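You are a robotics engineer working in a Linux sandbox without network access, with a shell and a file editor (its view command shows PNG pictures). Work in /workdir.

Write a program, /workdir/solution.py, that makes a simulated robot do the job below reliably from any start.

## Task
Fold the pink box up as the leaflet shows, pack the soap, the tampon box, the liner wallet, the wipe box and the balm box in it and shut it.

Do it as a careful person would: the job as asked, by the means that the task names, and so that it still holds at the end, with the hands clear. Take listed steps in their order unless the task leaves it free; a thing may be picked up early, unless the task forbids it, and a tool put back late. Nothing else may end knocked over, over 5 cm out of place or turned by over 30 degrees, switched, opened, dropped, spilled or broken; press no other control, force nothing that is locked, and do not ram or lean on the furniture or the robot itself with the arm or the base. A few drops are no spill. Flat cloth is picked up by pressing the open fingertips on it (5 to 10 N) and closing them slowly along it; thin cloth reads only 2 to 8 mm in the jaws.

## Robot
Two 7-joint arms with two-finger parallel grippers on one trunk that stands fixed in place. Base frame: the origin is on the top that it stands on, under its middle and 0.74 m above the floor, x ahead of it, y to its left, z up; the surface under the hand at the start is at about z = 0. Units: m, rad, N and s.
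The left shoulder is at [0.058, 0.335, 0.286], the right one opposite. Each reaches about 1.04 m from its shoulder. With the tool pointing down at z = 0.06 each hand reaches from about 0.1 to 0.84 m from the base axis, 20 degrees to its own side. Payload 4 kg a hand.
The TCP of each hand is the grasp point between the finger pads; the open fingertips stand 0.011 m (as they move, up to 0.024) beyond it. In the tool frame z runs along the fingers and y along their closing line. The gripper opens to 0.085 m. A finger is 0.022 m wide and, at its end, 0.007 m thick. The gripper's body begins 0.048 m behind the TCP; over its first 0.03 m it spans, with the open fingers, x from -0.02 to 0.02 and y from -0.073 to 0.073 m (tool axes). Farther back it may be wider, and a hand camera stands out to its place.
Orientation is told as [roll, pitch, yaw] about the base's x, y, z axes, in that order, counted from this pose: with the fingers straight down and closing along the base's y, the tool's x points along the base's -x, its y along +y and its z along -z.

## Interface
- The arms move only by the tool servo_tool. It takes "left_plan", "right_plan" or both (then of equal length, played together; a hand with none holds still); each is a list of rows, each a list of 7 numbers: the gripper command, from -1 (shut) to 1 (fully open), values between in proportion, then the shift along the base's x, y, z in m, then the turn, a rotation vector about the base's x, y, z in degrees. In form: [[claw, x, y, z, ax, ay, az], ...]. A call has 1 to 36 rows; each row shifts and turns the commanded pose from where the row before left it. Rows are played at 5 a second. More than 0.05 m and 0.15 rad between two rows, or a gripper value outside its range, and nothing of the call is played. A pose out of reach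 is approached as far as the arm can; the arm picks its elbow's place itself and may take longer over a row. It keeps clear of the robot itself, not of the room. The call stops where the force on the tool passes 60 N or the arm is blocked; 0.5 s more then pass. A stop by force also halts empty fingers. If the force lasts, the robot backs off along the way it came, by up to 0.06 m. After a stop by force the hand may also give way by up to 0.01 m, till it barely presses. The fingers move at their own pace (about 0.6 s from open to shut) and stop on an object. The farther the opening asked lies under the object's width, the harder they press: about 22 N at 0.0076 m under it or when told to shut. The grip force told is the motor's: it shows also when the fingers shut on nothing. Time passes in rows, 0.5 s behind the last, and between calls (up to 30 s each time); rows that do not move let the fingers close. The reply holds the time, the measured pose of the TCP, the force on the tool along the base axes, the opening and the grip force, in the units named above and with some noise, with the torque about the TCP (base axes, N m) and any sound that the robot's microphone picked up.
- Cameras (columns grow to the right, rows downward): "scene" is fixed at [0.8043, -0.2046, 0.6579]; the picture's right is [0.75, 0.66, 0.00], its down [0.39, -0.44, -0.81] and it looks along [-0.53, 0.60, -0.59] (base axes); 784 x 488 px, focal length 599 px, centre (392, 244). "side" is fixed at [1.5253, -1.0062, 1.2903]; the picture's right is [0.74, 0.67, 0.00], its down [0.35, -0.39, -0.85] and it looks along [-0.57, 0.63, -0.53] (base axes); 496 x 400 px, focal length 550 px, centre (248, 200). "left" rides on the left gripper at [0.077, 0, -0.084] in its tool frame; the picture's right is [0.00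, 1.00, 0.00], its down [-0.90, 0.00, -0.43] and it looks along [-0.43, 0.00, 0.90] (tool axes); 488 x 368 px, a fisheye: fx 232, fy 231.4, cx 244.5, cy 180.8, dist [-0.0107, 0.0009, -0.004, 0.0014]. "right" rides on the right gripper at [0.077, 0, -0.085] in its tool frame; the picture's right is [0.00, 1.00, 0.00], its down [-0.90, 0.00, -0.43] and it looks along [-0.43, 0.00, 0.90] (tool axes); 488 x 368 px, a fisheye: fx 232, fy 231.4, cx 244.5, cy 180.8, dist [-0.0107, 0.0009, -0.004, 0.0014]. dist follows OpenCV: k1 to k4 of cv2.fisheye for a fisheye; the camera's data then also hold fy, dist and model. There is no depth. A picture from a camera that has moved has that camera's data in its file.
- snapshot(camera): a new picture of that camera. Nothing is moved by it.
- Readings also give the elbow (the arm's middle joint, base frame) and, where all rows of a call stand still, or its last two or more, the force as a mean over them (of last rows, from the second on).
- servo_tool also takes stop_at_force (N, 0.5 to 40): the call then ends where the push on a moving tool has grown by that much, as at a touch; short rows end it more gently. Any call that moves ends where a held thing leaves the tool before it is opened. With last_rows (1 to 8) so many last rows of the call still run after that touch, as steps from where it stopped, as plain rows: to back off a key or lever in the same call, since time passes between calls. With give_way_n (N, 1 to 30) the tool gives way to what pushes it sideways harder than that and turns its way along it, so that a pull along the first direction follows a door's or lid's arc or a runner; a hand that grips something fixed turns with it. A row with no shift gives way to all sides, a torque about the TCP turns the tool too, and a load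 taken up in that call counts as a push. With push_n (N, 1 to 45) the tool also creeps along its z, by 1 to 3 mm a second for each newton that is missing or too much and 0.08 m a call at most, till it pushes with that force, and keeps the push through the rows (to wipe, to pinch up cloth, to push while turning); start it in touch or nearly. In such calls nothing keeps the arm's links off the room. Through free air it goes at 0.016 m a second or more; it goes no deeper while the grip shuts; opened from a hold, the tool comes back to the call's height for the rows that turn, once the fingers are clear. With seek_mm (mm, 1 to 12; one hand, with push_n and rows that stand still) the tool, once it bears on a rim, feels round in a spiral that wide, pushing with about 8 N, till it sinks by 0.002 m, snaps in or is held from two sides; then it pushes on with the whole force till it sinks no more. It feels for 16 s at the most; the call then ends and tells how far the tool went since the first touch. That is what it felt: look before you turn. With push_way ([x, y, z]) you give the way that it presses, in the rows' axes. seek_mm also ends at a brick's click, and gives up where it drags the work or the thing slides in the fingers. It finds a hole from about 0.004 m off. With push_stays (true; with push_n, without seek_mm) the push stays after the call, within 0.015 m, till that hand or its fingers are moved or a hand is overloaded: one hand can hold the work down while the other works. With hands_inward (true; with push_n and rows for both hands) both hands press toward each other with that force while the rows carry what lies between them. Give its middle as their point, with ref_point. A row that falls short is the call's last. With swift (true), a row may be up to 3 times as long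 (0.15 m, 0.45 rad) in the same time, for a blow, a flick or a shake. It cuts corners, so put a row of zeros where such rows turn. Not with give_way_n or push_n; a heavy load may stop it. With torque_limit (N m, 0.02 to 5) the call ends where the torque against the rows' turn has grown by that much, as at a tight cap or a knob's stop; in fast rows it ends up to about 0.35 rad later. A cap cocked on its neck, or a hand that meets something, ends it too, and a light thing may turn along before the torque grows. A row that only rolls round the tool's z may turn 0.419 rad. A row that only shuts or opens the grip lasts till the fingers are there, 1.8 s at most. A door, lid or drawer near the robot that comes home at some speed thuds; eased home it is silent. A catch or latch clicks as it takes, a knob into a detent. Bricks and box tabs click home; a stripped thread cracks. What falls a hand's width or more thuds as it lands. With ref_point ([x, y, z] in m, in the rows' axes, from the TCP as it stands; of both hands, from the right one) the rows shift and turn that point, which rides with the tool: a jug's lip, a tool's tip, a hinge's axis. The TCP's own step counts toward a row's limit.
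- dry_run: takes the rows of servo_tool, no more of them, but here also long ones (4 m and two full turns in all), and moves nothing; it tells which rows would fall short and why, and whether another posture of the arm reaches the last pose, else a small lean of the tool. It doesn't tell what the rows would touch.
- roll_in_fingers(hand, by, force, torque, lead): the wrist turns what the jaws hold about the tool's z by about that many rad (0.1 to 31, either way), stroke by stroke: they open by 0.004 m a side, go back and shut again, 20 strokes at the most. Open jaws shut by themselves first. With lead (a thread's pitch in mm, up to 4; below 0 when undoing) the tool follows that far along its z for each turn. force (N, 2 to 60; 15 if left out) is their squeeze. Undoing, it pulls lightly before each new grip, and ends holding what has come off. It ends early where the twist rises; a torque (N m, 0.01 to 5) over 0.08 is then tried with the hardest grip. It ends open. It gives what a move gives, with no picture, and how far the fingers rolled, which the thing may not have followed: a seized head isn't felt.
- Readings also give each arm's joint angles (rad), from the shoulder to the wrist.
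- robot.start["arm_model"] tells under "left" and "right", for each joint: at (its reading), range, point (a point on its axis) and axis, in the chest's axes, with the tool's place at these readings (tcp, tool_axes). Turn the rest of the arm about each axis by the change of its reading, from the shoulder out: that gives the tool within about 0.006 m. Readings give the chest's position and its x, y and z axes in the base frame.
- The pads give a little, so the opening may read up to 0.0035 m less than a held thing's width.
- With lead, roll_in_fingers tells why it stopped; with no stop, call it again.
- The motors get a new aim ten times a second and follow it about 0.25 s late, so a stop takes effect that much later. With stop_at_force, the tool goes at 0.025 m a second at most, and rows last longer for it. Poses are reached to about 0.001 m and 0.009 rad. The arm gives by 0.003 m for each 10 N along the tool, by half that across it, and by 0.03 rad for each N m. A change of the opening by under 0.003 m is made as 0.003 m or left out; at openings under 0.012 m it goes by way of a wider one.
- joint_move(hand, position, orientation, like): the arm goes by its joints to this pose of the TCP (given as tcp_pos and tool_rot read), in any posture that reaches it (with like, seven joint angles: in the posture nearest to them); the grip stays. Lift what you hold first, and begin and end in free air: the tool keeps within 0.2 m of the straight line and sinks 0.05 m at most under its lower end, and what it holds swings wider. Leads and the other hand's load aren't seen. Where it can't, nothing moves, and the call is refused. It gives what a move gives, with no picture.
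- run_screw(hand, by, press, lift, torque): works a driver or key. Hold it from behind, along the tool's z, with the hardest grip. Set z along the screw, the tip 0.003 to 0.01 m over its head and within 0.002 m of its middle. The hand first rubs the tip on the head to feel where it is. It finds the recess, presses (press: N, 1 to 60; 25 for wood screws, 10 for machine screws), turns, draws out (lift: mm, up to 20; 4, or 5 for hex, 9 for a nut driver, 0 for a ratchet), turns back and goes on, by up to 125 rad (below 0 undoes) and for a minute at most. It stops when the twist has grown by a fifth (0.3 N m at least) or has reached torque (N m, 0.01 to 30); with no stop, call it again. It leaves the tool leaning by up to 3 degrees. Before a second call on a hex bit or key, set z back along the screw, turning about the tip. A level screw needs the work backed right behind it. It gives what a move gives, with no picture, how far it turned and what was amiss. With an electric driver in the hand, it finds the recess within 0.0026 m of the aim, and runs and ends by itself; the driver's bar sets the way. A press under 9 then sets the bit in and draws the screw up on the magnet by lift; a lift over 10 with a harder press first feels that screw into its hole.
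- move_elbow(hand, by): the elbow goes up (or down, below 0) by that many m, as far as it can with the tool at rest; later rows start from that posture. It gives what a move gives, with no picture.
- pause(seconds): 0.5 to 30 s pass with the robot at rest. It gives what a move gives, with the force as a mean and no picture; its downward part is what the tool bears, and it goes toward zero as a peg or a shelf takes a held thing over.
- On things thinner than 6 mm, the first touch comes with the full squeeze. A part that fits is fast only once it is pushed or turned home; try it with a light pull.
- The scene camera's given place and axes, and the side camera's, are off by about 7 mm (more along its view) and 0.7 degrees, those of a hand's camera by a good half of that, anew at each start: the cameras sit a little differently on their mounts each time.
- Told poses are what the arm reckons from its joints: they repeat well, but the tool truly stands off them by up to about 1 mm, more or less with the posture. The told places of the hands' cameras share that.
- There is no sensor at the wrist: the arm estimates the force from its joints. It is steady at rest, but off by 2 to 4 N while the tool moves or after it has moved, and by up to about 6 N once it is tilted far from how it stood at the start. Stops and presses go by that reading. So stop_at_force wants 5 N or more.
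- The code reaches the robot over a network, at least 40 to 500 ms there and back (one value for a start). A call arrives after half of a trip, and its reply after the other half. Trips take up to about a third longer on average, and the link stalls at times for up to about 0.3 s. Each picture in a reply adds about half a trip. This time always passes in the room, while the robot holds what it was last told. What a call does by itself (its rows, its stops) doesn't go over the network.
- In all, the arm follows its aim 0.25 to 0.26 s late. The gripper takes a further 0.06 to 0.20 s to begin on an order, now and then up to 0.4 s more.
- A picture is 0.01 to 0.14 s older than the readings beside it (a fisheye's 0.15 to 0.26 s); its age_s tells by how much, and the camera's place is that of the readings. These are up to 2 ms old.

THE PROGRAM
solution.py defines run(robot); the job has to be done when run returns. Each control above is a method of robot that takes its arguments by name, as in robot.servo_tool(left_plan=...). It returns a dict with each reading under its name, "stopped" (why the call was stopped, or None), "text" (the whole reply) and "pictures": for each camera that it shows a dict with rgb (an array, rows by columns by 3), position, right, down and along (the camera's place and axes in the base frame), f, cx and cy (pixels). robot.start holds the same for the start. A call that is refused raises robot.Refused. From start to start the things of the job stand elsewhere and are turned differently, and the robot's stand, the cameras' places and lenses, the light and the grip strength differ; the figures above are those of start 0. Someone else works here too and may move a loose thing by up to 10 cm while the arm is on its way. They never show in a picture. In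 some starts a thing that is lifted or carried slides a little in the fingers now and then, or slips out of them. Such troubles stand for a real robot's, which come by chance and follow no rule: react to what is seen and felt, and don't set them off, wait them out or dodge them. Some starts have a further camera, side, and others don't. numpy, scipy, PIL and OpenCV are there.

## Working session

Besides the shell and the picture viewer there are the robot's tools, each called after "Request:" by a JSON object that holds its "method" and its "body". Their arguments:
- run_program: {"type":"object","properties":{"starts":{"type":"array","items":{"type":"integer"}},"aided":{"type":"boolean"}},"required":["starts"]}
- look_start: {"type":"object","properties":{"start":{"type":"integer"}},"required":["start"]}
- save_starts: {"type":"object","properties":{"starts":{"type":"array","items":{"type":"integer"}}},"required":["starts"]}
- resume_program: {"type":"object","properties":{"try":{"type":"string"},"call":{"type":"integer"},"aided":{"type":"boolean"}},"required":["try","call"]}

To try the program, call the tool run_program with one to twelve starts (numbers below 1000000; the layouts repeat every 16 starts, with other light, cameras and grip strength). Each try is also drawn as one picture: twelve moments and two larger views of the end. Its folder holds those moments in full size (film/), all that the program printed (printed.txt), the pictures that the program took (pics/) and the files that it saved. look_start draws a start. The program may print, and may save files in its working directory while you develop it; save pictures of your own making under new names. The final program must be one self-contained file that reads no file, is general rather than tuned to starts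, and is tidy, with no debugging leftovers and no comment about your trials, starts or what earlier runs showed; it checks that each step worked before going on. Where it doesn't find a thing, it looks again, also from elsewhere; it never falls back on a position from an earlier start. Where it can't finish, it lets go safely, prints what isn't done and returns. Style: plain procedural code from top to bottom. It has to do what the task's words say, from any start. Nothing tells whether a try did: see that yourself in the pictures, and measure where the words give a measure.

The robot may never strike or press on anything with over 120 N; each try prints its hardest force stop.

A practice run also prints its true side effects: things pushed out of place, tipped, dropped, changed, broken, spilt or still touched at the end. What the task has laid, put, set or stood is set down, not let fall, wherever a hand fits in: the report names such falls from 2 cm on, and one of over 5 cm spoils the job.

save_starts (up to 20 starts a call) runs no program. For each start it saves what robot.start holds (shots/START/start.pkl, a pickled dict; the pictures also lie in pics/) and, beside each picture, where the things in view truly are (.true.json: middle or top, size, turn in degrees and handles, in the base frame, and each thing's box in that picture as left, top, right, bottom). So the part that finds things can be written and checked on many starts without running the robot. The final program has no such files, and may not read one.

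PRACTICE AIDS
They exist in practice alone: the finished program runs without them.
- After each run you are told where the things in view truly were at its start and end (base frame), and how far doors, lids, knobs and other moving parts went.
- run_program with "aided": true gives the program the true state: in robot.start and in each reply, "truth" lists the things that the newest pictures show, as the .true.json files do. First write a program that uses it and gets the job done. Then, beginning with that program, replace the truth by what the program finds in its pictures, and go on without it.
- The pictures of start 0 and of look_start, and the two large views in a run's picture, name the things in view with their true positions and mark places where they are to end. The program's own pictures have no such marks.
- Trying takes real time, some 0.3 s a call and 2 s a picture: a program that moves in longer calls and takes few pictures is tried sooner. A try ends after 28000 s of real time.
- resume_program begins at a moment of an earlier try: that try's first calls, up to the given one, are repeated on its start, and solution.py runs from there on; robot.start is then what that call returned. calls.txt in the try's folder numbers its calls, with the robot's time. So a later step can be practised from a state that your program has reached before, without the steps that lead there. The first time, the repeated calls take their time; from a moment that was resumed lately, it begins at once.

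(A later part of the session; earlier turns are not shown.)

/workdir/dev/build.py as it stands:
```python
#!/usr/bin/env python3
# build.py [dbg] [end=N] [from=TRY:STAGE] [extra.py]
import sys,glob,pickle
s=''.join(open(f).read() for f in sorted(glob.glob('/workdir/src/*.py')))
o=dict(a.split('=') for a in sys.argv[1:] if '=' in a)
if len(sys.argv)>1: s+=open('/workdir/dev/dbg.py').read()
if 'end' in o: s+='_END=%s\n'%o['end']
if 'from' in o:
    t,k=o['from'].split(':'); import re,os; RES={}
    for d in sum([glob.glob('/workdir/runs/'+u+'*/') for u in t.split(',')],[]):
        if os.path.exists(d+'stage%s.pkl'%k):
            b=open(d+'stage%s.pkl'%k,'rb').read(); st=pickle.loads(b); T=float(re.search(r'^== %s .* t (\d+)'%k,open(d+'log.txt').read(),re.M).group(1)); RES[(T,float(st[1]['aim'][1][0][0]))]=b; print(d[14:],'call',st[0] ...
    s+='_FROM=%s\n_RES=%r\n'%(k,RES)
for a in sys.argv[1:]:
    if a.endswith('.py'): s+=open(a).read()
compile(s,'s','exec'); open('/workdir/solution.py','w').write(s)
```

```bash
cd /workdir; cat src/b_vision.py
```

```text
# ------------------------------------------------------------------ shapes

def dense(corners, spacing):
    """Points along a polygon's outline, anticlockwise."""
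    corners = np.array(corners, float)
    if cv2.contourArea(corners.astype(np.float32), True) < 0:
        corners = corners[::-1]
    return np.vstack([np.linspace(a, b, 1 + int(np.linalg.norm(b - a) / spacing), endpoint=False)
                      for a, b in zip(corners, np.roll(corners, -1, axis=0))])


def carton_panels():
    """For each panel: the one it hangs on, a point and the axis of its crease, its outline."""
    def whole(*half):
        return list(half) + [(-x, y) for x, y in half[::-1]]

    panels = {
        "floor": (None, (0, 74), (-1, 0), whole((111.5, -74), (111.5, 74))),
        "front wall": ("floor", (0, -74), (-1, 0), whole((113, -74), (113, -119))),
        "wall top": ("front wall", (0, -119), (-1, 0), whole((108.5, -119), (108.5, -126))),
        "inner wall": ("wall top", (0, -126), (-1, 0),
                       whole((108.5, -126), (106.5, -169.5), (78, -169.5), (78, -172.5),
                             (44, -172.5), (44, -169.5))),
        "back wall": (None, (0, 74), (1, 0), whole((113, 74), (113, 119))),
        "lid": ("back wall", (0, 119), (1, 0), whole((107.1, 119), (107.1, 257))),
        "flap": ("lid", (0, 257), (1, 0), whole((104, 257), (98, 278), (90, 294.5))),
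    }
    side = np.array([(111.5, -70.8), (156.8, -70.8), (156.8, 70.8), (111.5, 70.8)])
    front_ear = np.array([(114.3, -70.8), (155, -70.8), (155, -108), (145, -129.5),
                          (114.3, -129.5)])
    back_ear = np.array([(114.3, 70.8), (155, 70.8), (155, 101), (145, 122), (114.3, 124)])
    wing = np.array([(107.1, 124), (113, 125), (119, 127.5), (125, 133), (131, 140),
                     (137, 149), (144, 163), (144, 237), (107.1, 252)])
    for s in HANDS:
        panels["side", s] = ("floor", (111.5 * s, 0), (0, -s), side * (s, 1))
        panels["front ear", s] = (("side", s), (0, -70.8), (-1, 0), front_ear * (s, 1))
        panels["back ear", s] = (("side", s), (0, 70.8), (1, 0), back_ear * (s, 1))
        panels["wing", s] = ("lid", (107.1 * s, 0), (0, -s), wing * (s, 1))
    return {name: (parent, np.r_[point, 0], np.r_[axis, 0],
                   np.pad(dense(outline, 6), ((0, 0), (0, 1))))
            for name, (parent, point, axis, outline) in panels.items()}


PANELS = carton_panels()


def carton_faces(box):
    """Both faces of each panel; `box` holds x, y, yaw and the angles of the creases."""
    frames = {None: (rotation(0, 0, box["yaw"]), np.array([box["x"], box["y"], 1.5]))}
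    faces = []
    for name, (parent, point, axis, outline) in PANELS.items():
        turn, shift = frames[parent]
        folded = turn @ rotation(*(axis * box.get(name, 0.0)))
        frames[name] = folded, shift + (turn - folded) @ point
        middle = outline @ folded.T + frames[name][1]
        faces += [middle + 1.5 * folded[:, 2], middle[::-1] - 1.5 * folded[:, 2]]
    return faces


def thing_axes(thing):
    return rotation(0, 0, thing["yaw"]) @ rotation(thing["roll"], thing["pitch"], 0)


def thing_faces(thing):
    """The six faces of a thing; its size is told as it lies, and z is its middle's height."""
    top = np.pad(dense([(-1, -1), (1, -1), (1, 1), (-1, 1)], 0.15), ((0, 0), (0, 1)),
                 constant_values=1)
    cube = [np.roll(face, k, axis=1) for face in (top, -top[::-1]) for k in range(3)]
    half_edges = (thing_axes(thing) * thing["size"] / 2).T
    return [face @ half_edges + (thing["x"], thing["y"], thing["z"]) for face in cube]


def level_thing(name, place, yaw, ground=0, size=None):
    size = size or SIZE[name]
    return {"name": name, "x": place[0], "y": place[1], "z": ground + size[2] / 2,
            "yaw": yaw, "pitch": 0, "roll": 0, "size": size}


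def faces_of(body):
    return carton_faces(body) if body["name"] == "box" else thing_faces(body)


# ------------------------------------------------------------------ vision

def camera_frame(view, mount=None):
    """Place and axes of a view's camera, corrected for how it sits on its mount."""
    mount = state["mount"][view["hand"]] if mount is None else mount
    axes = np.column_stack([view["right"], view["down"], view["along"]])
    return 1000 * np.array(view["position"]) + axes @ mount[:3], axes @ rotation(*mount[3:])


def distorted(view, angle):
    return angle * np.polyval(np.r_[np.array(view["dist"])[::-1], 1], np.minimum(angle, 1.4) ** 2)


def project(view, points, mount=None):
    place, axes = camera_frame(view, mount)
    ray = (points - place) @ axes
    radius = np.hypot(ray[:, 0], ray[:, 1]) + 1e-9
    scale = distorted(view, np.arctan2(radius, ray[:, 2])) / radius
    return ray[:, :2] * scale[:, None] * (view["f"], view["fy"]) + (view["cx"], view["cy"])


def sample(image, pixels, outside=0):
    return ndimage.map_coordinates(image, pixels.T[::-1], cval=outside,
                                   order=int(image.dtype == np.float32))


def table_grid(z, step):
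    """Points over all of the table that matters, as an array of rows along x."""
    x, y = np.meshgrid(np.arange(-40, 660, step), np.arange(-440, 840, step))
    return np.dstack([x, y, np.full(x.shape, z)]).astype(float)


def log_colours(view):
    return np.log(cv2.GaussianBlur(view["rgb"].astype(np.float32), (0, 0), 0.7) + 4)


def table_grey(views):
    """The table's colour in a camera: the commonest one that is not pink."""
    points = table_grid(0, 10).reshape(-1, 3)
    points = points[(abs(points[:, 0] - 280) < 160) & (abs(points[:, 1] - 180) < 500)]
    seen = np.vstack([np.column_stack([sample(plane, project(view, points))
                                       for plane in cv2.split(log_colours(view))])
                      for view in views])
    seen = seen[(seen[:, 1] > np.log(55)) & (seen[:, 0] - seen[:, 1] < 0.14)]
    green = np.median(seen[:, 1])
    return (np.median(seen - seen[:, 1:2], axis=0) + green).astype(np.float32)


def segment(view):
    """Add to a view a mask for each colour, and one of what the hands or glare hide."""
    colours = log_colours(view) - state["grey"][view["hand"]]
    tint = colours[..., 0] - colours[..., 1], colours[..., 2] - colours[..., 1]
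    hue, saturation, light = bearing(tint), np.hypot(*tint), colours.max(axis=2)
    view["masks"] = {}
    for name, (middle, leeway, least) in COLOUR.items():
        mask = (abs(wrap(hue - middle)) < leeway) & (saturation > least) & (light > -1)
        if name != "box":
            mask = ndimage.binary_fill_holes(mask)
        mask = cv2.morphologyEx(mask.astype(np.uint8), cv2.MORPH_OPEN, np.ones((3, 3)))
        view["masks"][name] = cv2.morphologyEx(mask, cv2.MORPH_CLOSE, np.ones((5, 5))) > 0
    plain = ~np.any(list(view["masks"].values()), axis=0)
    dark = ndimage.binary_opening(plain & (light < -0.8), np.ones((7, 7)))
    view["glare"] = ndimage.binary_opening(plain & (light > 0.5), np.ones((3, 3)))
    view["hidden"] = ndimage.binary_dilation(dark, iterations=4, border_value=1)
    return view


def snapshot(hand):
    play()
    settle()
    reply = state["robot"].snapshot(camera=NAME[hand])
    return dict(reply["pictures"][NAME[hand]], hand=hand)


def picture(hand):
    return segment(snapshot(hand))


def unseen(view, name):
    """Where a view cannot tell whether that body is there."""
    if name == "box":
        covers = np.any([view["masks"][thing] for thing in SIZE], axis=0)
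    else:
        covers = view["glare"]
    return view["hidden"] | (cv2.dilate(covers.astype(np.uint8), np.ones((5, 5))) > 0)


def draw(view, faces, zoom=1):
    """The silhouette of the faces, and their outlines in pixels (None if turned away)."""
    pixels = np.split(project(view, np.vstack(faces)), np.cumsum([len(f) for f in faces])[:-1])
    outlines = [p if cv2.contourArea(p.astype(np.float32), True) < 0 else None for p in pixels]
    image = np.zeros(np.multiply(view["rgb"].shape[:2], zoom), np.uint8)
    for outline in outlines:
        if outline is not None:
            cv2.fillPoly(image, [np.round(outline * zoom * 8).astype(np.int32)], 1, shift=3)
    return image, outlines


def overlaps(views, bodies):
    """For each guess at one body, how well its silhouette covers its colour (0 to 1)."""
    name = bodies[0]["name"]
    shapes = [faces_of(body) for body in bodies]
    both, either = np.zeros(len(bodies)), np.ones(len(bodies))
    for view in views:
        drawn = [draw(view, faces)[0] > 0 for faces in shapes]
        near = cv2.dilate(np.any(drawn, axis=0).astype(np.uint8), np.ones((31, 31))) > 0
        counts = near & ~unseen(view, name)
        mask = view["masks"][name] & counts
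        both += [np.count_nonzero(image & mask) for image in drawn]
        either += [np.count_nonzero(image & counts | mask) for image in drawn]
    return both / either


def best_of(views, body, changes):
    """The body with that one of the changes which suits the views best."""
    bodies = [{**body, **change} for change in changes]
    return bodies[int(np.argmax(overlaps(views, bodies)))]


def edge_distance(view, name):
    """Signed distance from the edge of a colour, and its two slopes."""
    mask = view["masks"][name].astype(np.uint8)
    outside, inside = (cv2.distanceTransform(m, cv2.DIST_L2, cv2.DIST_MASK_PRECISE).clip(0, 999)
                       for m in (1 - mask, mask))
    distance = cv2.GaussianBlur(outside - inside + mask - np.float32(0.5), (0, 0), 1)
    return [distance, *np.gradient(distance)[::-1]]


def match_edges(view, body, field, reach):
    """Pair the points of a body's silhouette with the seen edge.

    Gives their numbers, their outward normals and the pixels where they belong.
    """
    faces = faces_of(body)
    image, outlines = draw(view, faces, zoom=4)
    starts = np.cumsum([0] + [len(face) for face in faces])
    shown = [(start, outline) for start, outline in zip(starts, outlines) if outline is not None]
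    numbers = np.concatenate([start + np.arange(len(outline)) for start, outline in shown])
    pixels = np.vstack([outline for _, outline in shown])
    along = np.vstack([np.roll(o, -1, axis=0) - np.roll(o, 1, axis=0) for _, o in shown])
    normals = along[:, ::-1] * (-1, 1) / (np.linalg.norm(along, axis=1)[:, None] + 1e-9)
    distance, *slope = (sample(plane, pixels, 999) for plane in field)
    slope = np.column_stack(slope)
    targets = pixels - distance[:, None] * slope
    blind = unseen(view, body["name"])
    good = (abs(distance) < reach) & (np.sum(slope * normals, axis=1) > 0.75)
    good &= ~sample(blind, pixels, 1) & ~sample(blind, targets, 1)
    for beyond in (0.45, 2, 4):
        good &= sample(image, 4 * (pixels + beyond * normals), 1) == 0
    return numbers[good], normals[good], targets[good]


def fit(views, body, leeway, calibrate=False):
    """Adjust the entries of a body named in `leeway` till its outline lies on the seen one.

    With `calibrate`, the mounts of the two cameras are adjusted along with it.
    """
    keys = list(leeway)
    spread = np.r_[list(leeway.values()), 0.7, [4, 4, 4, 0.4, 0.4, 0.4] * 2 * calibrate]
    first = np.r_[[body[key] for key in keys], 0.0,
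                  np.ravel([state["mount"][h] for h in HANDS if calibrate])]
    fields = [edge_distance(view, body["name"]) for view in views]

    def unpack(values):
        mounts = dict(zip(HANDS, values[-12:].reshape(2, 6))) if calibrate else state["mount"]
        return {**body, **dict(zip(keys, values))}, values[len(keys)], mounts

    def misses(values, pairs):
        guess, halo, mounts = unpack(values)
        points = np.vstack(faces_of(guess))
        return halo + np.concatenate([
            np.sum((project(view, points[numbers], mounts[view["hand"]]) - targets) * normals, 1)
            for view, (numbers, normals, targets) in zip(views, pairs)])

    values = first
    for reach in (24, 24, 16, 12, 8, 6, 4, 3, 3, 3):
        pairs = [match_edges(view, unpack(values)[0], field, reach)
                 for view, field in zip(views, fields)]
        miss = misses(values, pairs)
        slopes = np.column_stack([(misses(values + 0.01 * step, pairs) - miss) / 0.01
                                  for step in np.diag(spread)])
        weighted = slopes.T / ((reach / 4) ** 2 + miss ** 2)
        values = values - spread * np.linalg.solve(weighted @ slopes + np.eye(len(spread)),
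                                                   weighted @ miss + (values - first) / spread)
        state["mount"] = unpack(values)[2]
    body = unpack(values)[0]
    return {**body, "match": overlaps(views, [body])[0]}


def seen_from_above(views, name, grid):
    """For each grid point: 1 where the views show that colour, -1 where they show another."""
    points = grid.reshape(-1, 3)
    votes = np.array([sample(((2 * view["masks"][name] - 1) * ~unseen(view, name)).astype(np.int8),
                             project(view, points)) for view in views])
    mean = votes.sum(axis=0) / np.maximum(1, abs(votes).sum(axis=0))
    return mean.reshape(grid.shape[:2]).astype(np.float32)


def rough_place(views, body, z, yaws):
    """The body put where its footprint best covers its colour, anywhere on the table."""
    step = 4
    grid = table_grid(z, step)
    evidence = seen_from_above(views, body["name"], grid)
    found = []
    for yaw in yaws:
        faces = faces_of({**body, "x": 0, "y": 0, "yaw": yaw})
        half = int(abs(np.vstack(faces)[:, :2]).max() / step) + 6
        footprint = np.zeros((2 * half + 1, 2 * half + 1), np.float32)
        for face in faces:
            cv2.fillPoly(footprint, [np.round(face[:, :2] / step + half).astype(np.int32)], 1)
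        rim = cv2.dilate(footprint, np.ones((11, 11))) - cv2.dilate(footprint, np.ones((5, 5)))
        score = cv2.filter2D(evidence, -1, footprint / footprint.sum() - 0.7 * rim / rim.sum(),
                             borderType=cv2.BORDER_CONSTANT)
        x, y, _ = grid.reshape(-1, 3)[np.argmax(score)]
        found.append({**body, "x": x, "y": y, "yaw": yaw, "match": score.max()})
    return max(found, key=lambda guess: guess["match"])


PLACE = {"x": 20, "y": 20, "yaw": 10}


def find_thing(views, name, may_lean=False):
    """Where and how a thing lies, or None if the views do not show it."""
    grid = table_grid(15, 4)
    patches, count = ndimage.label(seen_from_above(views, name, grid) > 0)
    areas = 16 * np.bincount(patches.ravel(), minlength=count + 2)[1:]
    areas[areas > 14000] = 0
    if areas.max() < 350:
        return None
    place = grid[patches == np.argmax(areas) + 1].mean(axis=0)[:2]
    ground = 3 * np.all(abs(to_box(place)) < (111, 80))
    a, b, c = SIZE[name]
    found = []
    for size in dict.fromkeys([(a, b, c), (a, c, b), (b, c, a)]):
        thing = best_of(views, level_thing(name, place, 0, ground, size),
                        [{"yaw": yaw} for yaw in range(0, 180, 10)])
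        found += [fit(views, {**thing, "yaw": thing["yaw"] + turn}, PLACE) for turn in (0, 90)]
        if max(guess["match"] for guess in found) > 0.88:
            break
    best = max(found, key=lambda guess: guess["match"] + 0.08 * (guess["size"] == SIZE[name]))
    if not may_lean or best["match"] > 0.9:
        return best
    tilts = ((0, 0), (35, 0), (-35, 0), (0, 35), (0, -35))
    leaning = max((fit(views, {**flat, "z": 28, "pitch": pitch, "roll": roll},
                       {**PLACE, "z": 10, "pitch": 15, "roll": 15})
                   for flat in found[:2] for pitch, roll in tilts),
                  key=lambda guess: guess["match"])
    return leaning if leaning["match"] > best["match"] + 0.06 else best
```

```bash
cd /workdir; dev/build.py dbg; cat > dev/sum.sh <<'E'
#!/bin/bash
# summary of a batch: sum.sh 039
for d in $(ls -d /workdir/runs/$1* | sort -V); do echo "$(basename $d) $(tail -3 $d/log.txt | grep -h 'DONE\|FAIL') sw$(grep -c swing_lid $d/log.txt) side$(grep -c '] fold_side ' $d/log.txt) ear$(grep -c '] sweep_ears' $d/log.txt) roll$(grep -c '] roll_front' $d/log.txt) pin$(grep -c '] pinch_front' $d/log.txt) wing$(grep -c '] fold_wing ' $d/log.txt) clk$(grep -o click $d/log.txt | wc -l) $(grep -h -A1 'STOP\|REACH\|False' $d/log.txt | grep -v '^--' | sed 's/STOP stopped in //; s/the force on.*/force/; s/the held thing.*/left/; s/^\(\[[0-9|]*\] [a-z_]*\).*/\1/' | cut -c1-70 | tr '\n' ';')"; done
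E
chmod +x dev/sum.sh; dev/sum.sh 037
```

```text
037_start3 DONE sw1 side2 ear4 roll2 pin2 wing4 clk2 
037_start10 DONE sw1 side2 ear4 roll2 pin2 wing4 clk2 
037_start97 DONE sw1 side2 ear4 roll2 pin1 wing4 clk2   row 2 (right hand): left;[22|40] pick_up;
037_start100 DONE sw1 side2 ear4 roll2 pin2 wing4 clk2 
037_start101 DONE sw1 side3 ear4 roll2 pin3 wing4 clk2   row 17 (right hand): left;[23|54] carry;  row 9 (left hand): force;[53|112] fold_side;
037_start102 DONE sw1 side2 ear4 roll2 pin1 wing4 clk2 
037_start103 DONE sw1 side2 ear4 roll2 pin1 wing4 clk2 
037_start105 DONE sw1 side2 ear4 roll2 pin2 wing4 clk2 
037_start107 DONE sw1 side2 ear4 roll2 pin2 wing4 clk2 
037_start108 DONE sw1 side2 ear4 roll2 pin2 wing4 clk2   row 6 (right hand): left;[23|43] carry;
037_start110 DONE sw1 side2 ear4 roll2 pin2 wing4 clk2 
037_start111  sw0 side0 ear0 roll0 pin0 wing0 clk0 
```

Request:
{"method": "run_program", "body": {"starts": [111,208,210,216,221,222,218,209,214,213,211,212], "aided": true}}

```text
start 111: the program ran to its end; ended at 414 s after 168 calls; force stops 1, the hardest at 60 N; side effects: none; picture: runs/039_start111/film.png
truly, at the start (base frame, m): pink box middle [0.293, 0.225, 0.002], turned 95.0 degrees; soap middle [0.403, -0.108, 0.011], turned -95.0 degrees; pink box inside top [0.291, 0.225, 0.003], turned 95.0 degrees; tampon box middle [0.32, -0.004, 0.013], turned 1.0 degrees; liner wallet middle [0.163, -0.01, 0.009], turned 66.0 degrees; wipe box middle [0.343, 0.512, 0.01], turned 56.0 degrees; balm box middle [0.211, 0.488, 0.011], turned 133.0 degrees; pink box left front ear middle [0.403, 0.099, 0.002], turned to -0.0 degrees (shut 90.0, open 0.0); pink box left side middle [0.304, 0.091, 0.002], turned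 to 0.0 degrees (shut 90.0, open 0.0); pink box left back ear middle [0.208, 0.083, 0.002], turned to 0.0 degrees (shut 90.0, open 0.0); pink box front wall middle [0.389, 0.233, 0.002], turned to -0.0 degrees (shut 90.0, open 0.0); pink box wall top middle [0.415, 0.235, 0.002], turned to -0.0 degrees (shut 90.0, open 0.0); pink box inner wall middle [0.44, 0.237, 0.002], turned to 0.0 degrees (shut 90.0, open 0.0); pink box back wall middle [0.196, 0.217, 0.002], turned to -0.0 degrees (shut 90.0, open 0.0); pink box left lid wing middle [0.113, 0.085, 0.002], turned to 0.0 degrees (shut 90.0, open 0.0); pink box right front ear middle [0.381, 0.367, 0.002], turned to -0.0 degrees (shut 90.0, open 0.0)
truly, at the end (base frame, m): pink box middle [0.372, 0.001, 0.002], turned 90.0 degrees; soap middle [0.398, -0.007, 0.014], turned -89.0 degrees; pink box inside top [0.371, 0.001, 0.003], turned 90.0 degrees; tampon box middle [0.387, -0.07, 0.016], turned 0.0 degrees; liner wallet middle [0.342, 0.047, 0.012], turned -90.0 degrees; wipe box middle [0.338, -0.026, 0.013], turned 90.0 degrees; balm box middle [0.398, 0.066, 0.014], turned 90.0 degrees; pink box right side middle [0.372, 0.113, 0.024], turned to 89.3 degrees (shut 90.0, open 0.0); pink box left side middle [0.372, -0.111, 0.024], turned to 89.3 degrees (shut 90.0, open 0.0); pink box right lid wing middle [0.37, 0.107, 0.027], turned to 93.5 degrees (shut 90.0, open 0.0); pink box left lid wing middle [0.37, -0.105, 0.027], turned to 94.0 degrees (shut 90.0, open 0.0); pink box left back ear middle [0.302, -0.085, 0.024], turned to 89.8 degrees (shut 90.0, open 0.0); pink box right back ear middle [0.302, 0.087, 0.024], turned to 89.8 degrees (shut 90.0, open 0.0); pink box right front ear middle [0.443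, 0.084, 0.024], turned to 89.6 degrees (shut 90.0, open 0.0); pink box left front ear middle [0.443, -0.082, 0.024], turned to 89.6 degrees (shut 90.0, open 0.0); pink box lid middle [0.368, 0.001, 0.044], turned to 91.7 degrees (shut 90.0, open 0.0)
truly, parts that move: pink box left front ear turns from 90 (shut) to 0 (open) degrees: -0 at the start, -19.5 to 118.8 on the way, 89.6 at the end; pink box left side turns from 90 (shut) to 0 (open) degrees: 0 at the start, 0 to 144.5 on the way, 89.3 at the end; pink box left back ear turns from 90 (shut) to 0 (open) degrees: 0 at the start, -19.9 to 89.8 on the way, 89.8 at the end; pink box front wall turns from 90 (shut) to 0 (open) degrees: -0 at the start, -0 to 90.4 on the way, 89.3 at the end; pink box wall top turns from 90 (shut) to 0 (open) degrees: -0 at the start, -0 to 97.8 on the way, 88.1 at the end; pink box inner wall turns from 90 (shut) to 0 (open) degrees: 0 at the start, 0 to 109.7 on the way, 91 at the end; pink box back wall turns from 90 (shut) to 0 (open) degrees: -0 at the start, -0.2 to 90.4 on the way, 90.4 at the end; pink box left lid wing turns from 90 (shut) to 0 (open) degrees: 0 at the start, 0 to 172 on the way, 94 at the end
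The box is folded, packed and shut.

start 208: the program ran to its end; ended at 502 s after 181 calls; force stops 0; side effects: none; picture: runs/039_start208/film.png
truly, at the start (base frame, m): pink box middle [0.3, 0.323, 0.002], turned 97.0 degrees; soap middle [0.37, 0.085, 0.011], turned 54.0 degrees; pink box inside top [0.298, 0.323, 0.003], turned 97.0 degrees; tampon box middle [0.174, 0.107, 0.013], turned 171.0 degrees; liner wallet middle [0.279, 0.047, 0.009], turned -72.0 degrees; wipe box middle [0.314, 0.567, 0.01], turned -108.0 degrees; balm box middle [0.22, 0.529, 0.011], turned 44.0 degrees; pink box right front ear middle [0.382, 0.469, 0.002], turned to -0.0 degrees (shut 90.0, open 0.0); pink box right side middle [0.283, 0.457, 0.002], turned to 0.0 degrees (shut 90.0, open 0.0); pink box left side middle [0.316, 0.19, 0.002], turned to 0.0 degrees (shut 90.0, open 0.0); pink box left front ear middle [0.415, 0.203, 0.002], turned to -0.0 degrees (shut 90.0, open 0.0); pink box inner wall middle [0.447, 0.342, 0.002], turned to -0.0 degrees (shut 90.0, open 0.0); pink box left back ear middle [0.221, 0.179, 0.002], turned to 0.0 degrees (shut 90.0, open 0.0); pink box wall top middle [0.421, 0.339, 0.002], turned to -0.0 degrees (shut 90.0, open 0.0); pink box front wall middle [0.396, 0.335, 0.002], turned to -0.0 degrees (shut 90.0, open 0.0); pink box right back ear middle [0.188, 0.444, 0.002], turned to 0.0 degrees (shut 90.0, open 0.0)
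truly, at the end (base frame, m): pink box middle [0.372, -0.002, 0.002], turned 90.0 degrees; soap middle [0.399, -0.009, 0.014], turned -86.0 degrees; pink box inside top [0.37, -0.002, 0.003], turned 90.0 degrees; tampon box middle [0.39, -0.073, 0.016], turned 1.0 degrees; liner wallet middle [0.341, 0.043, 0.012], turned -88.0 degrees; wipe box middle [0.339, -0.033, 0.013], turned -90.0 degrees; balm box middle [0.394, 0.062, 0.014], turned 90.0 degrees; pink box left side middle [0.372, -0.114, 0.024], turned to 89.4 degrees (shut 90.0, open 0.0); pink box right side middle [0.371, 0.11, 0.024], turned to 89.4 degrees (shut 90.0, open 0.0); pink box left lid wing middle [0.369, -0.107, 0.027], turned to 94.4 degrees (shut 90.0, open 0.0); pink box right lid wing middle [0.368, 0.104, 0.027], turned to 94.1 degrees (shut 90.0, open 0.0); pink box right back ear middle [0.3, 0.084, 0.024], turned to 89.6 degrees (shut 90.0, open 0.0); pink box left back ear middle [0.301, -0.088, 0.024], turned to 89.6 degrees (shut 90.0, open 0.0); pink box left front ear middle [0.443, -0.085, 0.024], turned to 89.6 degrees (shut 90.0, open 0.0); pink box right front ear middle [0.442, 0.082, 0.024], turned to 89.6 degrees (shut 90.0, open 0.0); pink box lid middle [0.367, -0.002, 0.044], turned to 92.5 degrees (shut 90.0, open 0.0)
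truly, parts that move: pink box right front ear turns from 90 (shut) to 0 (open) degrees: -0 at the start, -14.3 to 124.8 on the way, 89.6 at the end; pink box right side turns from 90 (shut) to 0 (open) degrees: 0 at the start, 0 to 142.8 on the way, 89.4 at the end; pink box left side turns from 90 (shut) to 0 (open) degrees: 0 at the start, 0 to 144.9 on the way, 89.4 at the end; pink box left front ear turns from 90 (shut) to 0 (open) degrees: -0 at the start, -20.4 to 119.7 on the way, 89.6 at the end; pink box inner wall turns from 90 (shut) to 0 (open) degrees: -0 at the start, -0 to 109.4 on the way, 91.1 at the end; pink box left back ear turns from 90 (shut) to 0 (open) degrees: 0 at the start, -20.8 to 89.6 on the way, 89.6 at the end; pink box wall top turns from 90 (shut) to 0 (open) degrees: -0 at the start, -0 to 97.6 on the way, 88 at the end; pink box front wall turns from 90 (shut) to 0 (open) degrees: -0 at the start, -0 to 90.2 on the way, 89.3 at the end
The box is folded, packed and shut.

start 210: the program ran to its end; ended at 422 s after 161 calls; force stops 1, the hardest at 60 N; side effects: none; picture: runs/039_start210/film.png
truly, at the start (base frame, m): pink box middle [0.376, 0.301, 0.002], turned 91.0 degrees; soap middle [0.434, 0.073, 0.011], turned 146.0 degrees; pink box inside top [0.374, 0.301, 0.003], turned 91.0 degrees; tampon box middle [0.238, 0.025, 0.013], turned -13.0 degrees; liner wallet middle [0.432, -0.129, 0.009], turned 150.0 degrees; wipe box middle [0.382, 0.518, 0.01], turned -49.0 degrees; balm box middle [0.259, 0.562, 0.011], turned 162.0 degrees; pink box left side middle [0.379, 0.166, 0.002], turned to 0.0 degrees (shut 90.0, open 0.0); pink box left back ear middle [0.283, 0.165, 0.002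], turned to 0.0 degrees (shut 90.0, open 0.0); pink box left front ear middle [0.478, 0.169, 0.002], turned to -0.0 degrees (shut 90.0, open 0.0); pink box right front ear middle [0.472, 0.437, 0.002], turned to -0.0 degrees (shut 90.0, open 0.0); pink box right side middle [0.373, 0.435, 0.002], turned to 0.0 degrees (shut 90.0, open 0.0); pink box left lid wing middle [0.188, 0.173, 0.002], turned to 0.0 degrees (shut 90.0, open 0.0); pink box back wall middle [0.279, 0.299, 0.002], turned to -0.0 degrees (shut 90.0, open 0.0); pink box front wall middle [0.473, 0.303, 0.002], turned to -0.0 degrees (shut 90.0, open 0.0); pink box right back ear middle [0.277, 0.432, 0.002], turned to 0.0 degrees (shut 90.0, open 0.0)
truly, at the end (base frame, m): pink box middle [0.372, 0.0, 0.002], turned 90.0 degrees; soap middle [0.399, -0.009, 0.014], turned 92.0 degrees; pink box inside top [0.371, 0.0, 0.003], turned 90.0 degrees; tampon box middle [0.389, -0.071, 0.016], turned -180.0 degrees; liner wallet middle [0.342, 0.045, 0.012], turned 90.0 degrees; wipe box middle [0.339, -0.028, 0.013], turned -90.0 degrees; balm box middle [0.395, 0.062, 0.014], turned 90.0 degrees; pink box right side middle [0.373, 0.112, 0.024], turned to 89.3 degrees (shut 90.0, open 0.0); pink box right lid wing middle [0.37, 0.106, 0.027], turned to 93.9 degrees (shut 90.0, open 0.0); pink box left side middle [0.372, -0.111, 0.024], turned to 89.3 degrees (shut 90.0, open 0.0); pink box left lid wing middle [0.37, -0.105, 0.027], turned to 94.0 degrees (shut 90.0, open 0.0); pink box right back ear middle [0.302, 0.087, 0.024], turned to 89.8 degrees (shut 90.0, open 0.0); pink box left back ear middle [0.301, -0.086, 0.024], turned to 89.8 degrees (shut 90.0, open 0.0); pink box right front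 ear middle [0.443, 0.084, 0.024], turned to 89.6 degrees (shut 90.0, open 0.0); pink box left front ear middle [0.443, -0.083, 0.024], turned to 89.6 degrees (shut 90.0, open 0.0); pink box lid middle [0.368, 0.0, 0.044], turned to 91.6 degrees (shut 90.0, open 0.0)
truly, parts that move: pink box left side turns from 90 (shut) to 0 (open) degrees: 0 at the start, 0 to 143.6 on the way, 89.3 at the end; pink box left back ear turns from 90 (shut) to 0 (open) degrees: 0 at the start, -17.5 to 89.8 on the way, 89.8 at the end; pink box left front ear turns from 90 (shut) to 0 (open) degrees: -0 at the start, -17.1 to 122 on the way, 89.6 at the end; pink box right front ear turns from 90 (shut) to 0 (open) degrees: -0 at the start, -18.4 to 120.6 on the way, 89.6 at the end; pink box right side turns from 90 (shut) to 0 (open) degrees: 0 at the start, 0 to 144.1 on the way, 89.3 at the end; pink box left lid wing turns from 90 (shut) to 0 (open) degrees: 0 at the start, 0 to 172 on the way, 94 at the end; pink box back wall turns from 90 (shut) to 0 (open) degrees: -0 at the start, -0 to 90.4 on the way, 90.4 at the end; pink box front wall turns from 90 (shut) to 0 (open) degrees: -0 at the start, -0 to 90 on the way, 89.3 at the end
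The box is folded, packed and shut.

start 216: the program ran to its end; ended at 396 s after 158 calls; force stops 0; side effects: none; picture: runs/039_start216/film.png
truly, at the start (base frame, m): pink box middle [0.306, 0.277, 0.002], turned 78.0 degrees; soap middle [0.212, -0.056, 0.011], turned 76.0 degrees; pink box inside top [0.304, 0.278, 0.003], turned 78.0 degrees; tampon box middle [0.393, 0.052, 0.013], turned -156.0 degrees; liner wallet middle [0.391, -0.058, 0.009], turned 68.0 degrees; wipe box middle [0.387, 0.478, 0.01], turned 179.0 degrees; balm box middle [0.204, 0.571, 0.011], turned 82.0 degrees; pink box right front ear middle [0.432, 0.387, 0.002], turned to -0.0 degrees (shut 90.0, open 0.0); pink box right side middle [0.335, 0.409, 0.002], turned to 0.0 degrees (shut 90.0, open 0.0); pink box left front ear middle [0.374, 0.125, 0.002], turned to -0.0 degrees (shut 90.0, open 0.0); pink box left side middle [0.277, 0.146, 0.002], turned to 0.0 degrees (shut 90.0, open 0.0); pink box right back ear middle [0.241, 0.429, 0.002], turned to 0.0 degrees (shut 90.0, open 0.0); pink box front wall middle [0.4, 0.257, 0.002], turned to -0.0 degrees (shut 90.0, open 0.0); pink box wall top middle [0.426, 0.251, 0.002], turned to -0.0 degrees (shut 90.0, open 0.0); pink box inner wall middle [0.45, 0.246, 0.002], turned to 0.0 degrees (shut 90.0, open 0.0); pink box left back ear middle [0.183, 0.167, 0.002], turned to 0.0 degrees (shut 90.0, open 0.0)
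truly, at the end (base frame, m): pink box middle [0.373, 0.002, 0.002], turned 90.0 degrees; soap middle [0.398, -0.008, 0.014], turned -87.0 degrees; pink box inside top [0.371, 0.002, 0.003], turned 90.0 degrees; tampon box middle [0.389, -0.07, 0.016], turned -180.0 degrees; liner wallet middle [0.342, 0.047, 0.012], turned 90.0 degrees; wipe box middle [0.338, -0.028, 0.013], turned 90.0 degrees; balm box middle [0.395, 0.067, 0.014], turned 90.0 degrees; pink box right side middle [0.373, 0.114, 0.024], turned to 89.4 degrees (shut 90.0, open 0.0); pink box right lid wing middle [0.37, 0.108, 0.026], turned to 93.6 degrees (shut 90.0, open 0.0); pink box left side middle [0.372, -0.109, 0.024], turned to 89.4 degrees (shut 90.0, open 0.0); pink box left lid wing middle [0.369, -0.103, 0.026], turned to 93.6 degrees (shut 90.0, open 0.0); pink box left back ear middle [0.301, -0.084, 0.024], turned to 89.5 degrees (shut 90.0, open 0.0); pink box right front ear middle [0.444, 0.085, 0.024], turned to 89.6 degrees (shut 90.0, open 0.0); pink box left front ear middle [0.443, -0.081, 0.024], turned to 89.6 degrees (shut 90.0, open 0.0); pink box lid middle [0.367, 0.002, 0.044], turned to 92.6 degrees (shut 90.0, open 0.0); pink box wall top middle [0.444, 0.002, 0.047], turned to 88.1 degrees (shut 90.0, open 0.0)
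truly, parts that move: pink box right front ear turns from 90 (shut) to 0 (open) degrees: -0 at the start, -17.2 to 124.5 on the way, 89.6 at the end; pink box right side turns from 90 (shut) to 0 (open) degrees: 0 at the start, 0 to 143.6 on the way, 89.4 at the end; pink box left front ear turns from 90 (shut) to 0 (open) degrees: -0 at the start, -17.6 to 125.7 on the way, 89.6 at the end; pink box left side turns from 90 (shut) to 0 (open) degrees: 0 at the start, 0 to 143.8 on the way, 89.4 at the end; pink box right back ear turns from 90 (shut) to 0 (open) degrees: 0 at the start, -17.5 to 89.6 on the way, 89.6 at the end; pink box front wall turns from 90 (shut) to 0 (open) degrees: -0 at the start, -0 to 90.1 on the way, 89.3 at the end; pink box wall top turns from 90 (shut) to 0 (open) degrees: -0 at the start, -0 to 97.7 on the way, 88.1 at the end; pink box inner wall turns from 90 (shut) to 0 (open) degrees: 0 at the start, 0 to 107.8 on the way, 91 at the end
The box is folded, packed and shut.

start 221: the program ran to its end; ended at 461 s after 181 calls; force stops 0; side effects: none; picture: runs/039_start221/film.png
truly, at the start (base frame, m): pink box middle [0.272, 0.237, 0.002], turned 97.0 degrees; soap middle [0.284, -0.123, 0.011], turned -31.0 degrees; pink box inside top [0.271, 0.237, 0.003], turned 97.0 degrees; tampon box middle [0.273, -0.033, 0.013], turned -167.0 degrees; liner wallet middle [0.092, -0.063, 0.009], turned 180.0 degrees; wipe box middle [0.39, 0.465, 0.01], turned 22.0 degrees; balm box middle [0.226, 0.606, 0.011], turned 105.0 degrees; pink box right front ear middle [0.353, 0.383, 0.002], turned to -0.0 degrees (shut 90.0, open 0.0); pink box left front ear middle [0.388, 0.117, 0.002], turned to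 -0.0 degrees (shut 90.0, open 0.0); pink box right side middle [0.255, 0.37, 0.002], turned to 0.0 degrees (shut 90.0, open 0.0); pink box left side middle [0.29, 0.104, 0.002], turned to 0.0 degrees (shut 90.0, open 0.0); pink box inner wall middle [0.419, 0.256, 0.002], turned to 0.0 degrees (shut 90.0, open 0.0); pink box wall top middle [0.394, 0.253, 0.002], turned to -0.0 degrees (shut 90.0, open 0.0); pink box front wall middle [0.368, 0.249, 0.002], turned to -0.0 degrees (shut 90.0, open 0.0); pink box left back ear middle [0.194, 0.092, 0.002], turned to 0.0 degrees (shut 90.0, open 0.0); pink box right back ear middle [0.16, 0.357, 0.002], turned to 0.0 degrees (shut 90.0, open 0.0)
truly, at the end (base frame, m): pink box middle [0.371, 0.003, 0.002], turned 90.0 degrees; soap middle [0.395, -0.006, 0.014], turned -89.0 degrees; pink box inside top [0.37, 0.003, 0.003], turned 90.0 degrees; tampon box middle [0.387, -0.069, 0.016], turned -179.0 degrees; liner wallet middle [0.34, 0.048, 0.012], turned 90.0 degrees; wipe box middle [0.335, -0.022, 0.013], turned 90.0 degrees; balm box middle [0.395, 0.065, 0.014], turned 90.0 degrees; pink box right side middle [0.371, 0.115, 0.024], turned to 89.3 degrees (shut 90.0, open 0.0); pink box right lid wing middle [0.369, 0.109, 0.027], turned to 93.9 degrees (shut 90.0, open 0.0); pink box left side middle [0.372, -0.109, 0.024], turned to 89.3 degrees (shut 90.0, open 0.0); pink box left lid wing middle [0.369, -0.103, 0.027], turned to 94.0 degrees (shut 90.0, open 0.0); pink box right back ear middle [0.301, 0.09, 0.024], turned to 89.7 degrees (shut 90.0, open 0.0); pink box left back ear middle [0.301, -0.083, 0.024], turned to 89.7 degrees (shut 90.0, open 0.0); pink box right front ear middle [0.442, 0.086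, 0.024], turned to 89.6 degrees (shut 90.0, open 0.0); pink box left front ear middle [0.442, -0.08, 0.024], turned to 89.6 degrees (shut 90.0, open 0.0); pink box lid middle [0.367, 0.003, 0.044], turned to 91.9 degrees (shut 90.0, open 0.0)
truly, parts that move: pink box right front ear turns from 90 (shut) to 0 (open) degrees: -0 at the start, -18.2 to 121.5 on the way, 89.6 at the end; pink box left front ear turns from 90 (shut) to 0 (open) degrees: -0 at the start, -15.2 to 128.5 on the way, 89.6 at the end; pink box right side turns from 90 (shut) to 0 (open) degrees: 0 at the start, 0 to 144 on the way, 89.3 at the end; pink box left side turns from 90 (shut) to 0 (open) degrees: 0 at the start, 0 to 143.2 on the way, 89.3 at the end; pink box inner wall turns from 90 (shut) to 0 (open) degrees: 0 at the start, 0 to 108.8 on the way, 91.6 at the end; pink box wall top turns from 90 (shut) to 0 (open) degrees: -0 at the start, -0 to 97.5 on the way, 87.5 at the end; pink box front wall turns from 90 (shut) to 0 (open) degrees: -0 at the start, -0.1 to 90.5 on the way, 89.3 at the end; pink box left back ear turns from 90 (shut) to 0 (open) degrees: 0 at the start, -16.3 to 89.7 on the way, 89.7 at the end
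The box is folded, packed and shut.

start 222: the program ran to its end; ended at 451 s after 157 calls; force stops 0; side effects: none; picture: runs/039_start222/film.png
truly, at the start (base frame, m): pink box middle [0.294, 0.231, 0.002], turned -88.0 degrees; soap middle [0.322, 0.003, 0.011], turned 6.0 degrees; pink box inside top [0.296, 0.231, 0.003], turned -88.0 degrees; tampon box middle [0.239, -0.088, 0.013], turned 135.0 degrees; liner wallet middle [0.399, -0.097, 0.009], turned -55.0 degrees; wipe box middle [0.218, 0.465, 0.01], turned -112.0 degrees; balm box middle [0.38, 0.6, 0.011], turned 104.0 degrees; pink box right back ear middle [0.395, 0.1, 0.002], turned to 0.0 degrees (shut 90.0, open 0.0); pink box right side middle [0.299, 0.097, 0.002], turned to 0.0 degrees (shut 90.0, open 0.0); pink box right lid wing middle [0.489, 0.113, 0.002], turned to 0.0 degrees (shut 90.0, open 0.0); pink box right front ear middle [0.2, 0.093, 0.002], turned to -0.0 degrees (shut 90.0, open 0.0); pink box back wall middle [0.391, 0.234, 0.002], turned to -0.0 degrees (shut 90.0, open 0.0); pink box lid middle [0.482, 0.237, 0.002], turned to -0.0 degrees (shut 90.0, open 0.0); pink box left lid wing middle [0.481, 0.361, 0.002], turned to 0.0 degrees (shut 90.0, open 0.0); pink box left back ear middle [0.386, 0.368, 0.002], turned to 0.0 degrees (shut 90.0, open 0.0); pink box front wall middle [0.198, 0.227, 0.002], turned to -0.0 degrees (shut 90.0, open 0.0)
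truly, at the end (base frame, m): pink box middle [0.372, 0.003, 0.002], turned 90.0 degrees; soap middle [0.396, -0.008, 0.014], turned -89.0 degrees; pink box inside top [0.37, 0.003, 0.003], turned 90.0 degrees; tampon box middle [0.387, -0.068, 0.016], turned 0.0 degrees; liner wallet middle [0.341, 0.048, 0.012], turned -91.0 degrees; wipe box middle [0.336, -0.022, 0.013], turned -90.0 degrees; balm box middle [0.395, 0.066, 0.014], turned 90.0 degrees; pink box right side middle [0.372, 0.115, 0.024], turned to 89.3 degrees (shut 90.0, open 0.0); pink box right lid wing middle [0.37, 0.109, 0.027], turned to 94.4 degrees (shut 90.0, open 0.0); pink box left side middle [0.371, -0.108, 0.024], turned to 89.3 degrees (shut 90.0, open 0.0); pink box left lid wing middle [0.369, -0.102, 0.027], turned to 94.2 degrees (shut 90.0, open 0.0); pink box right back ear middle [0.301, 0.09, 0.024], turned to 89.8 degrees (shut 90.0, open 0.0); pink box left back ear middle [0.301, -0.083, 0.024], turned to 89.8 degrees (shut 90.0, open 0.0); pink box right front ear middle [0.443, 0.086, 0.024], turned to 89.6 degrees (shut 90.0, open 0.0); pink box left front ear middle [0.442, -0.08, 0.024], turned to 89.6 degrees (shut 90.0, open 0.0); pink box lid middle [0.367, 0.003, 0.044], turned to 91.9 degrees (shut 90.0, open 0.0)
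truly, parts that move: pink box right back ear turns from 90 (shut) to 0 (open) degrees: 0 at the start, -16.7 to 89.8 on the way, 89.8 at the end; pink box right side turns from 90 (shut) to 0 (open) degrees: 0 at the start, 0 to 143.3 on the way, 89.3 at the end; pink box right lid wing turns from 90 (shut) to 0 (open) degrees: 0 at the start, 0 to 172 on the way, 94.4 at the end; pink box right front ear turns from 90 (shut) to 0 (open) degrees: -0 at the start, -16.3 to 118.9 on the way, 89.6 at the end; pink box back wall turns from 90 (shut) to 0 (open) degrees: -0 at the start, -0.1 to 90.4 on the way, 90.4 at the end; pink box lid turns from 90 (shut) to 0 (open) degrees: -0 at the start, -0 to 91.9 on the way, 91.9 at the end; pink box left lid wing turns from 90 (shut) to 0 (open) degrees: 0 at the start, 0 to 172 on the way, 94.2 at the end; pink box left back ear turns from 90 (shut) to 0 (open) degrees: 0 at the start, -16.7 to 89.8 on the way, 89.8 at the end
The box is folded, packed and shut.

start 218: the program ran to its end; ended at 488 s after 165 calls; force stops 0; side effects: none; picture: runs/039_start218/film.png
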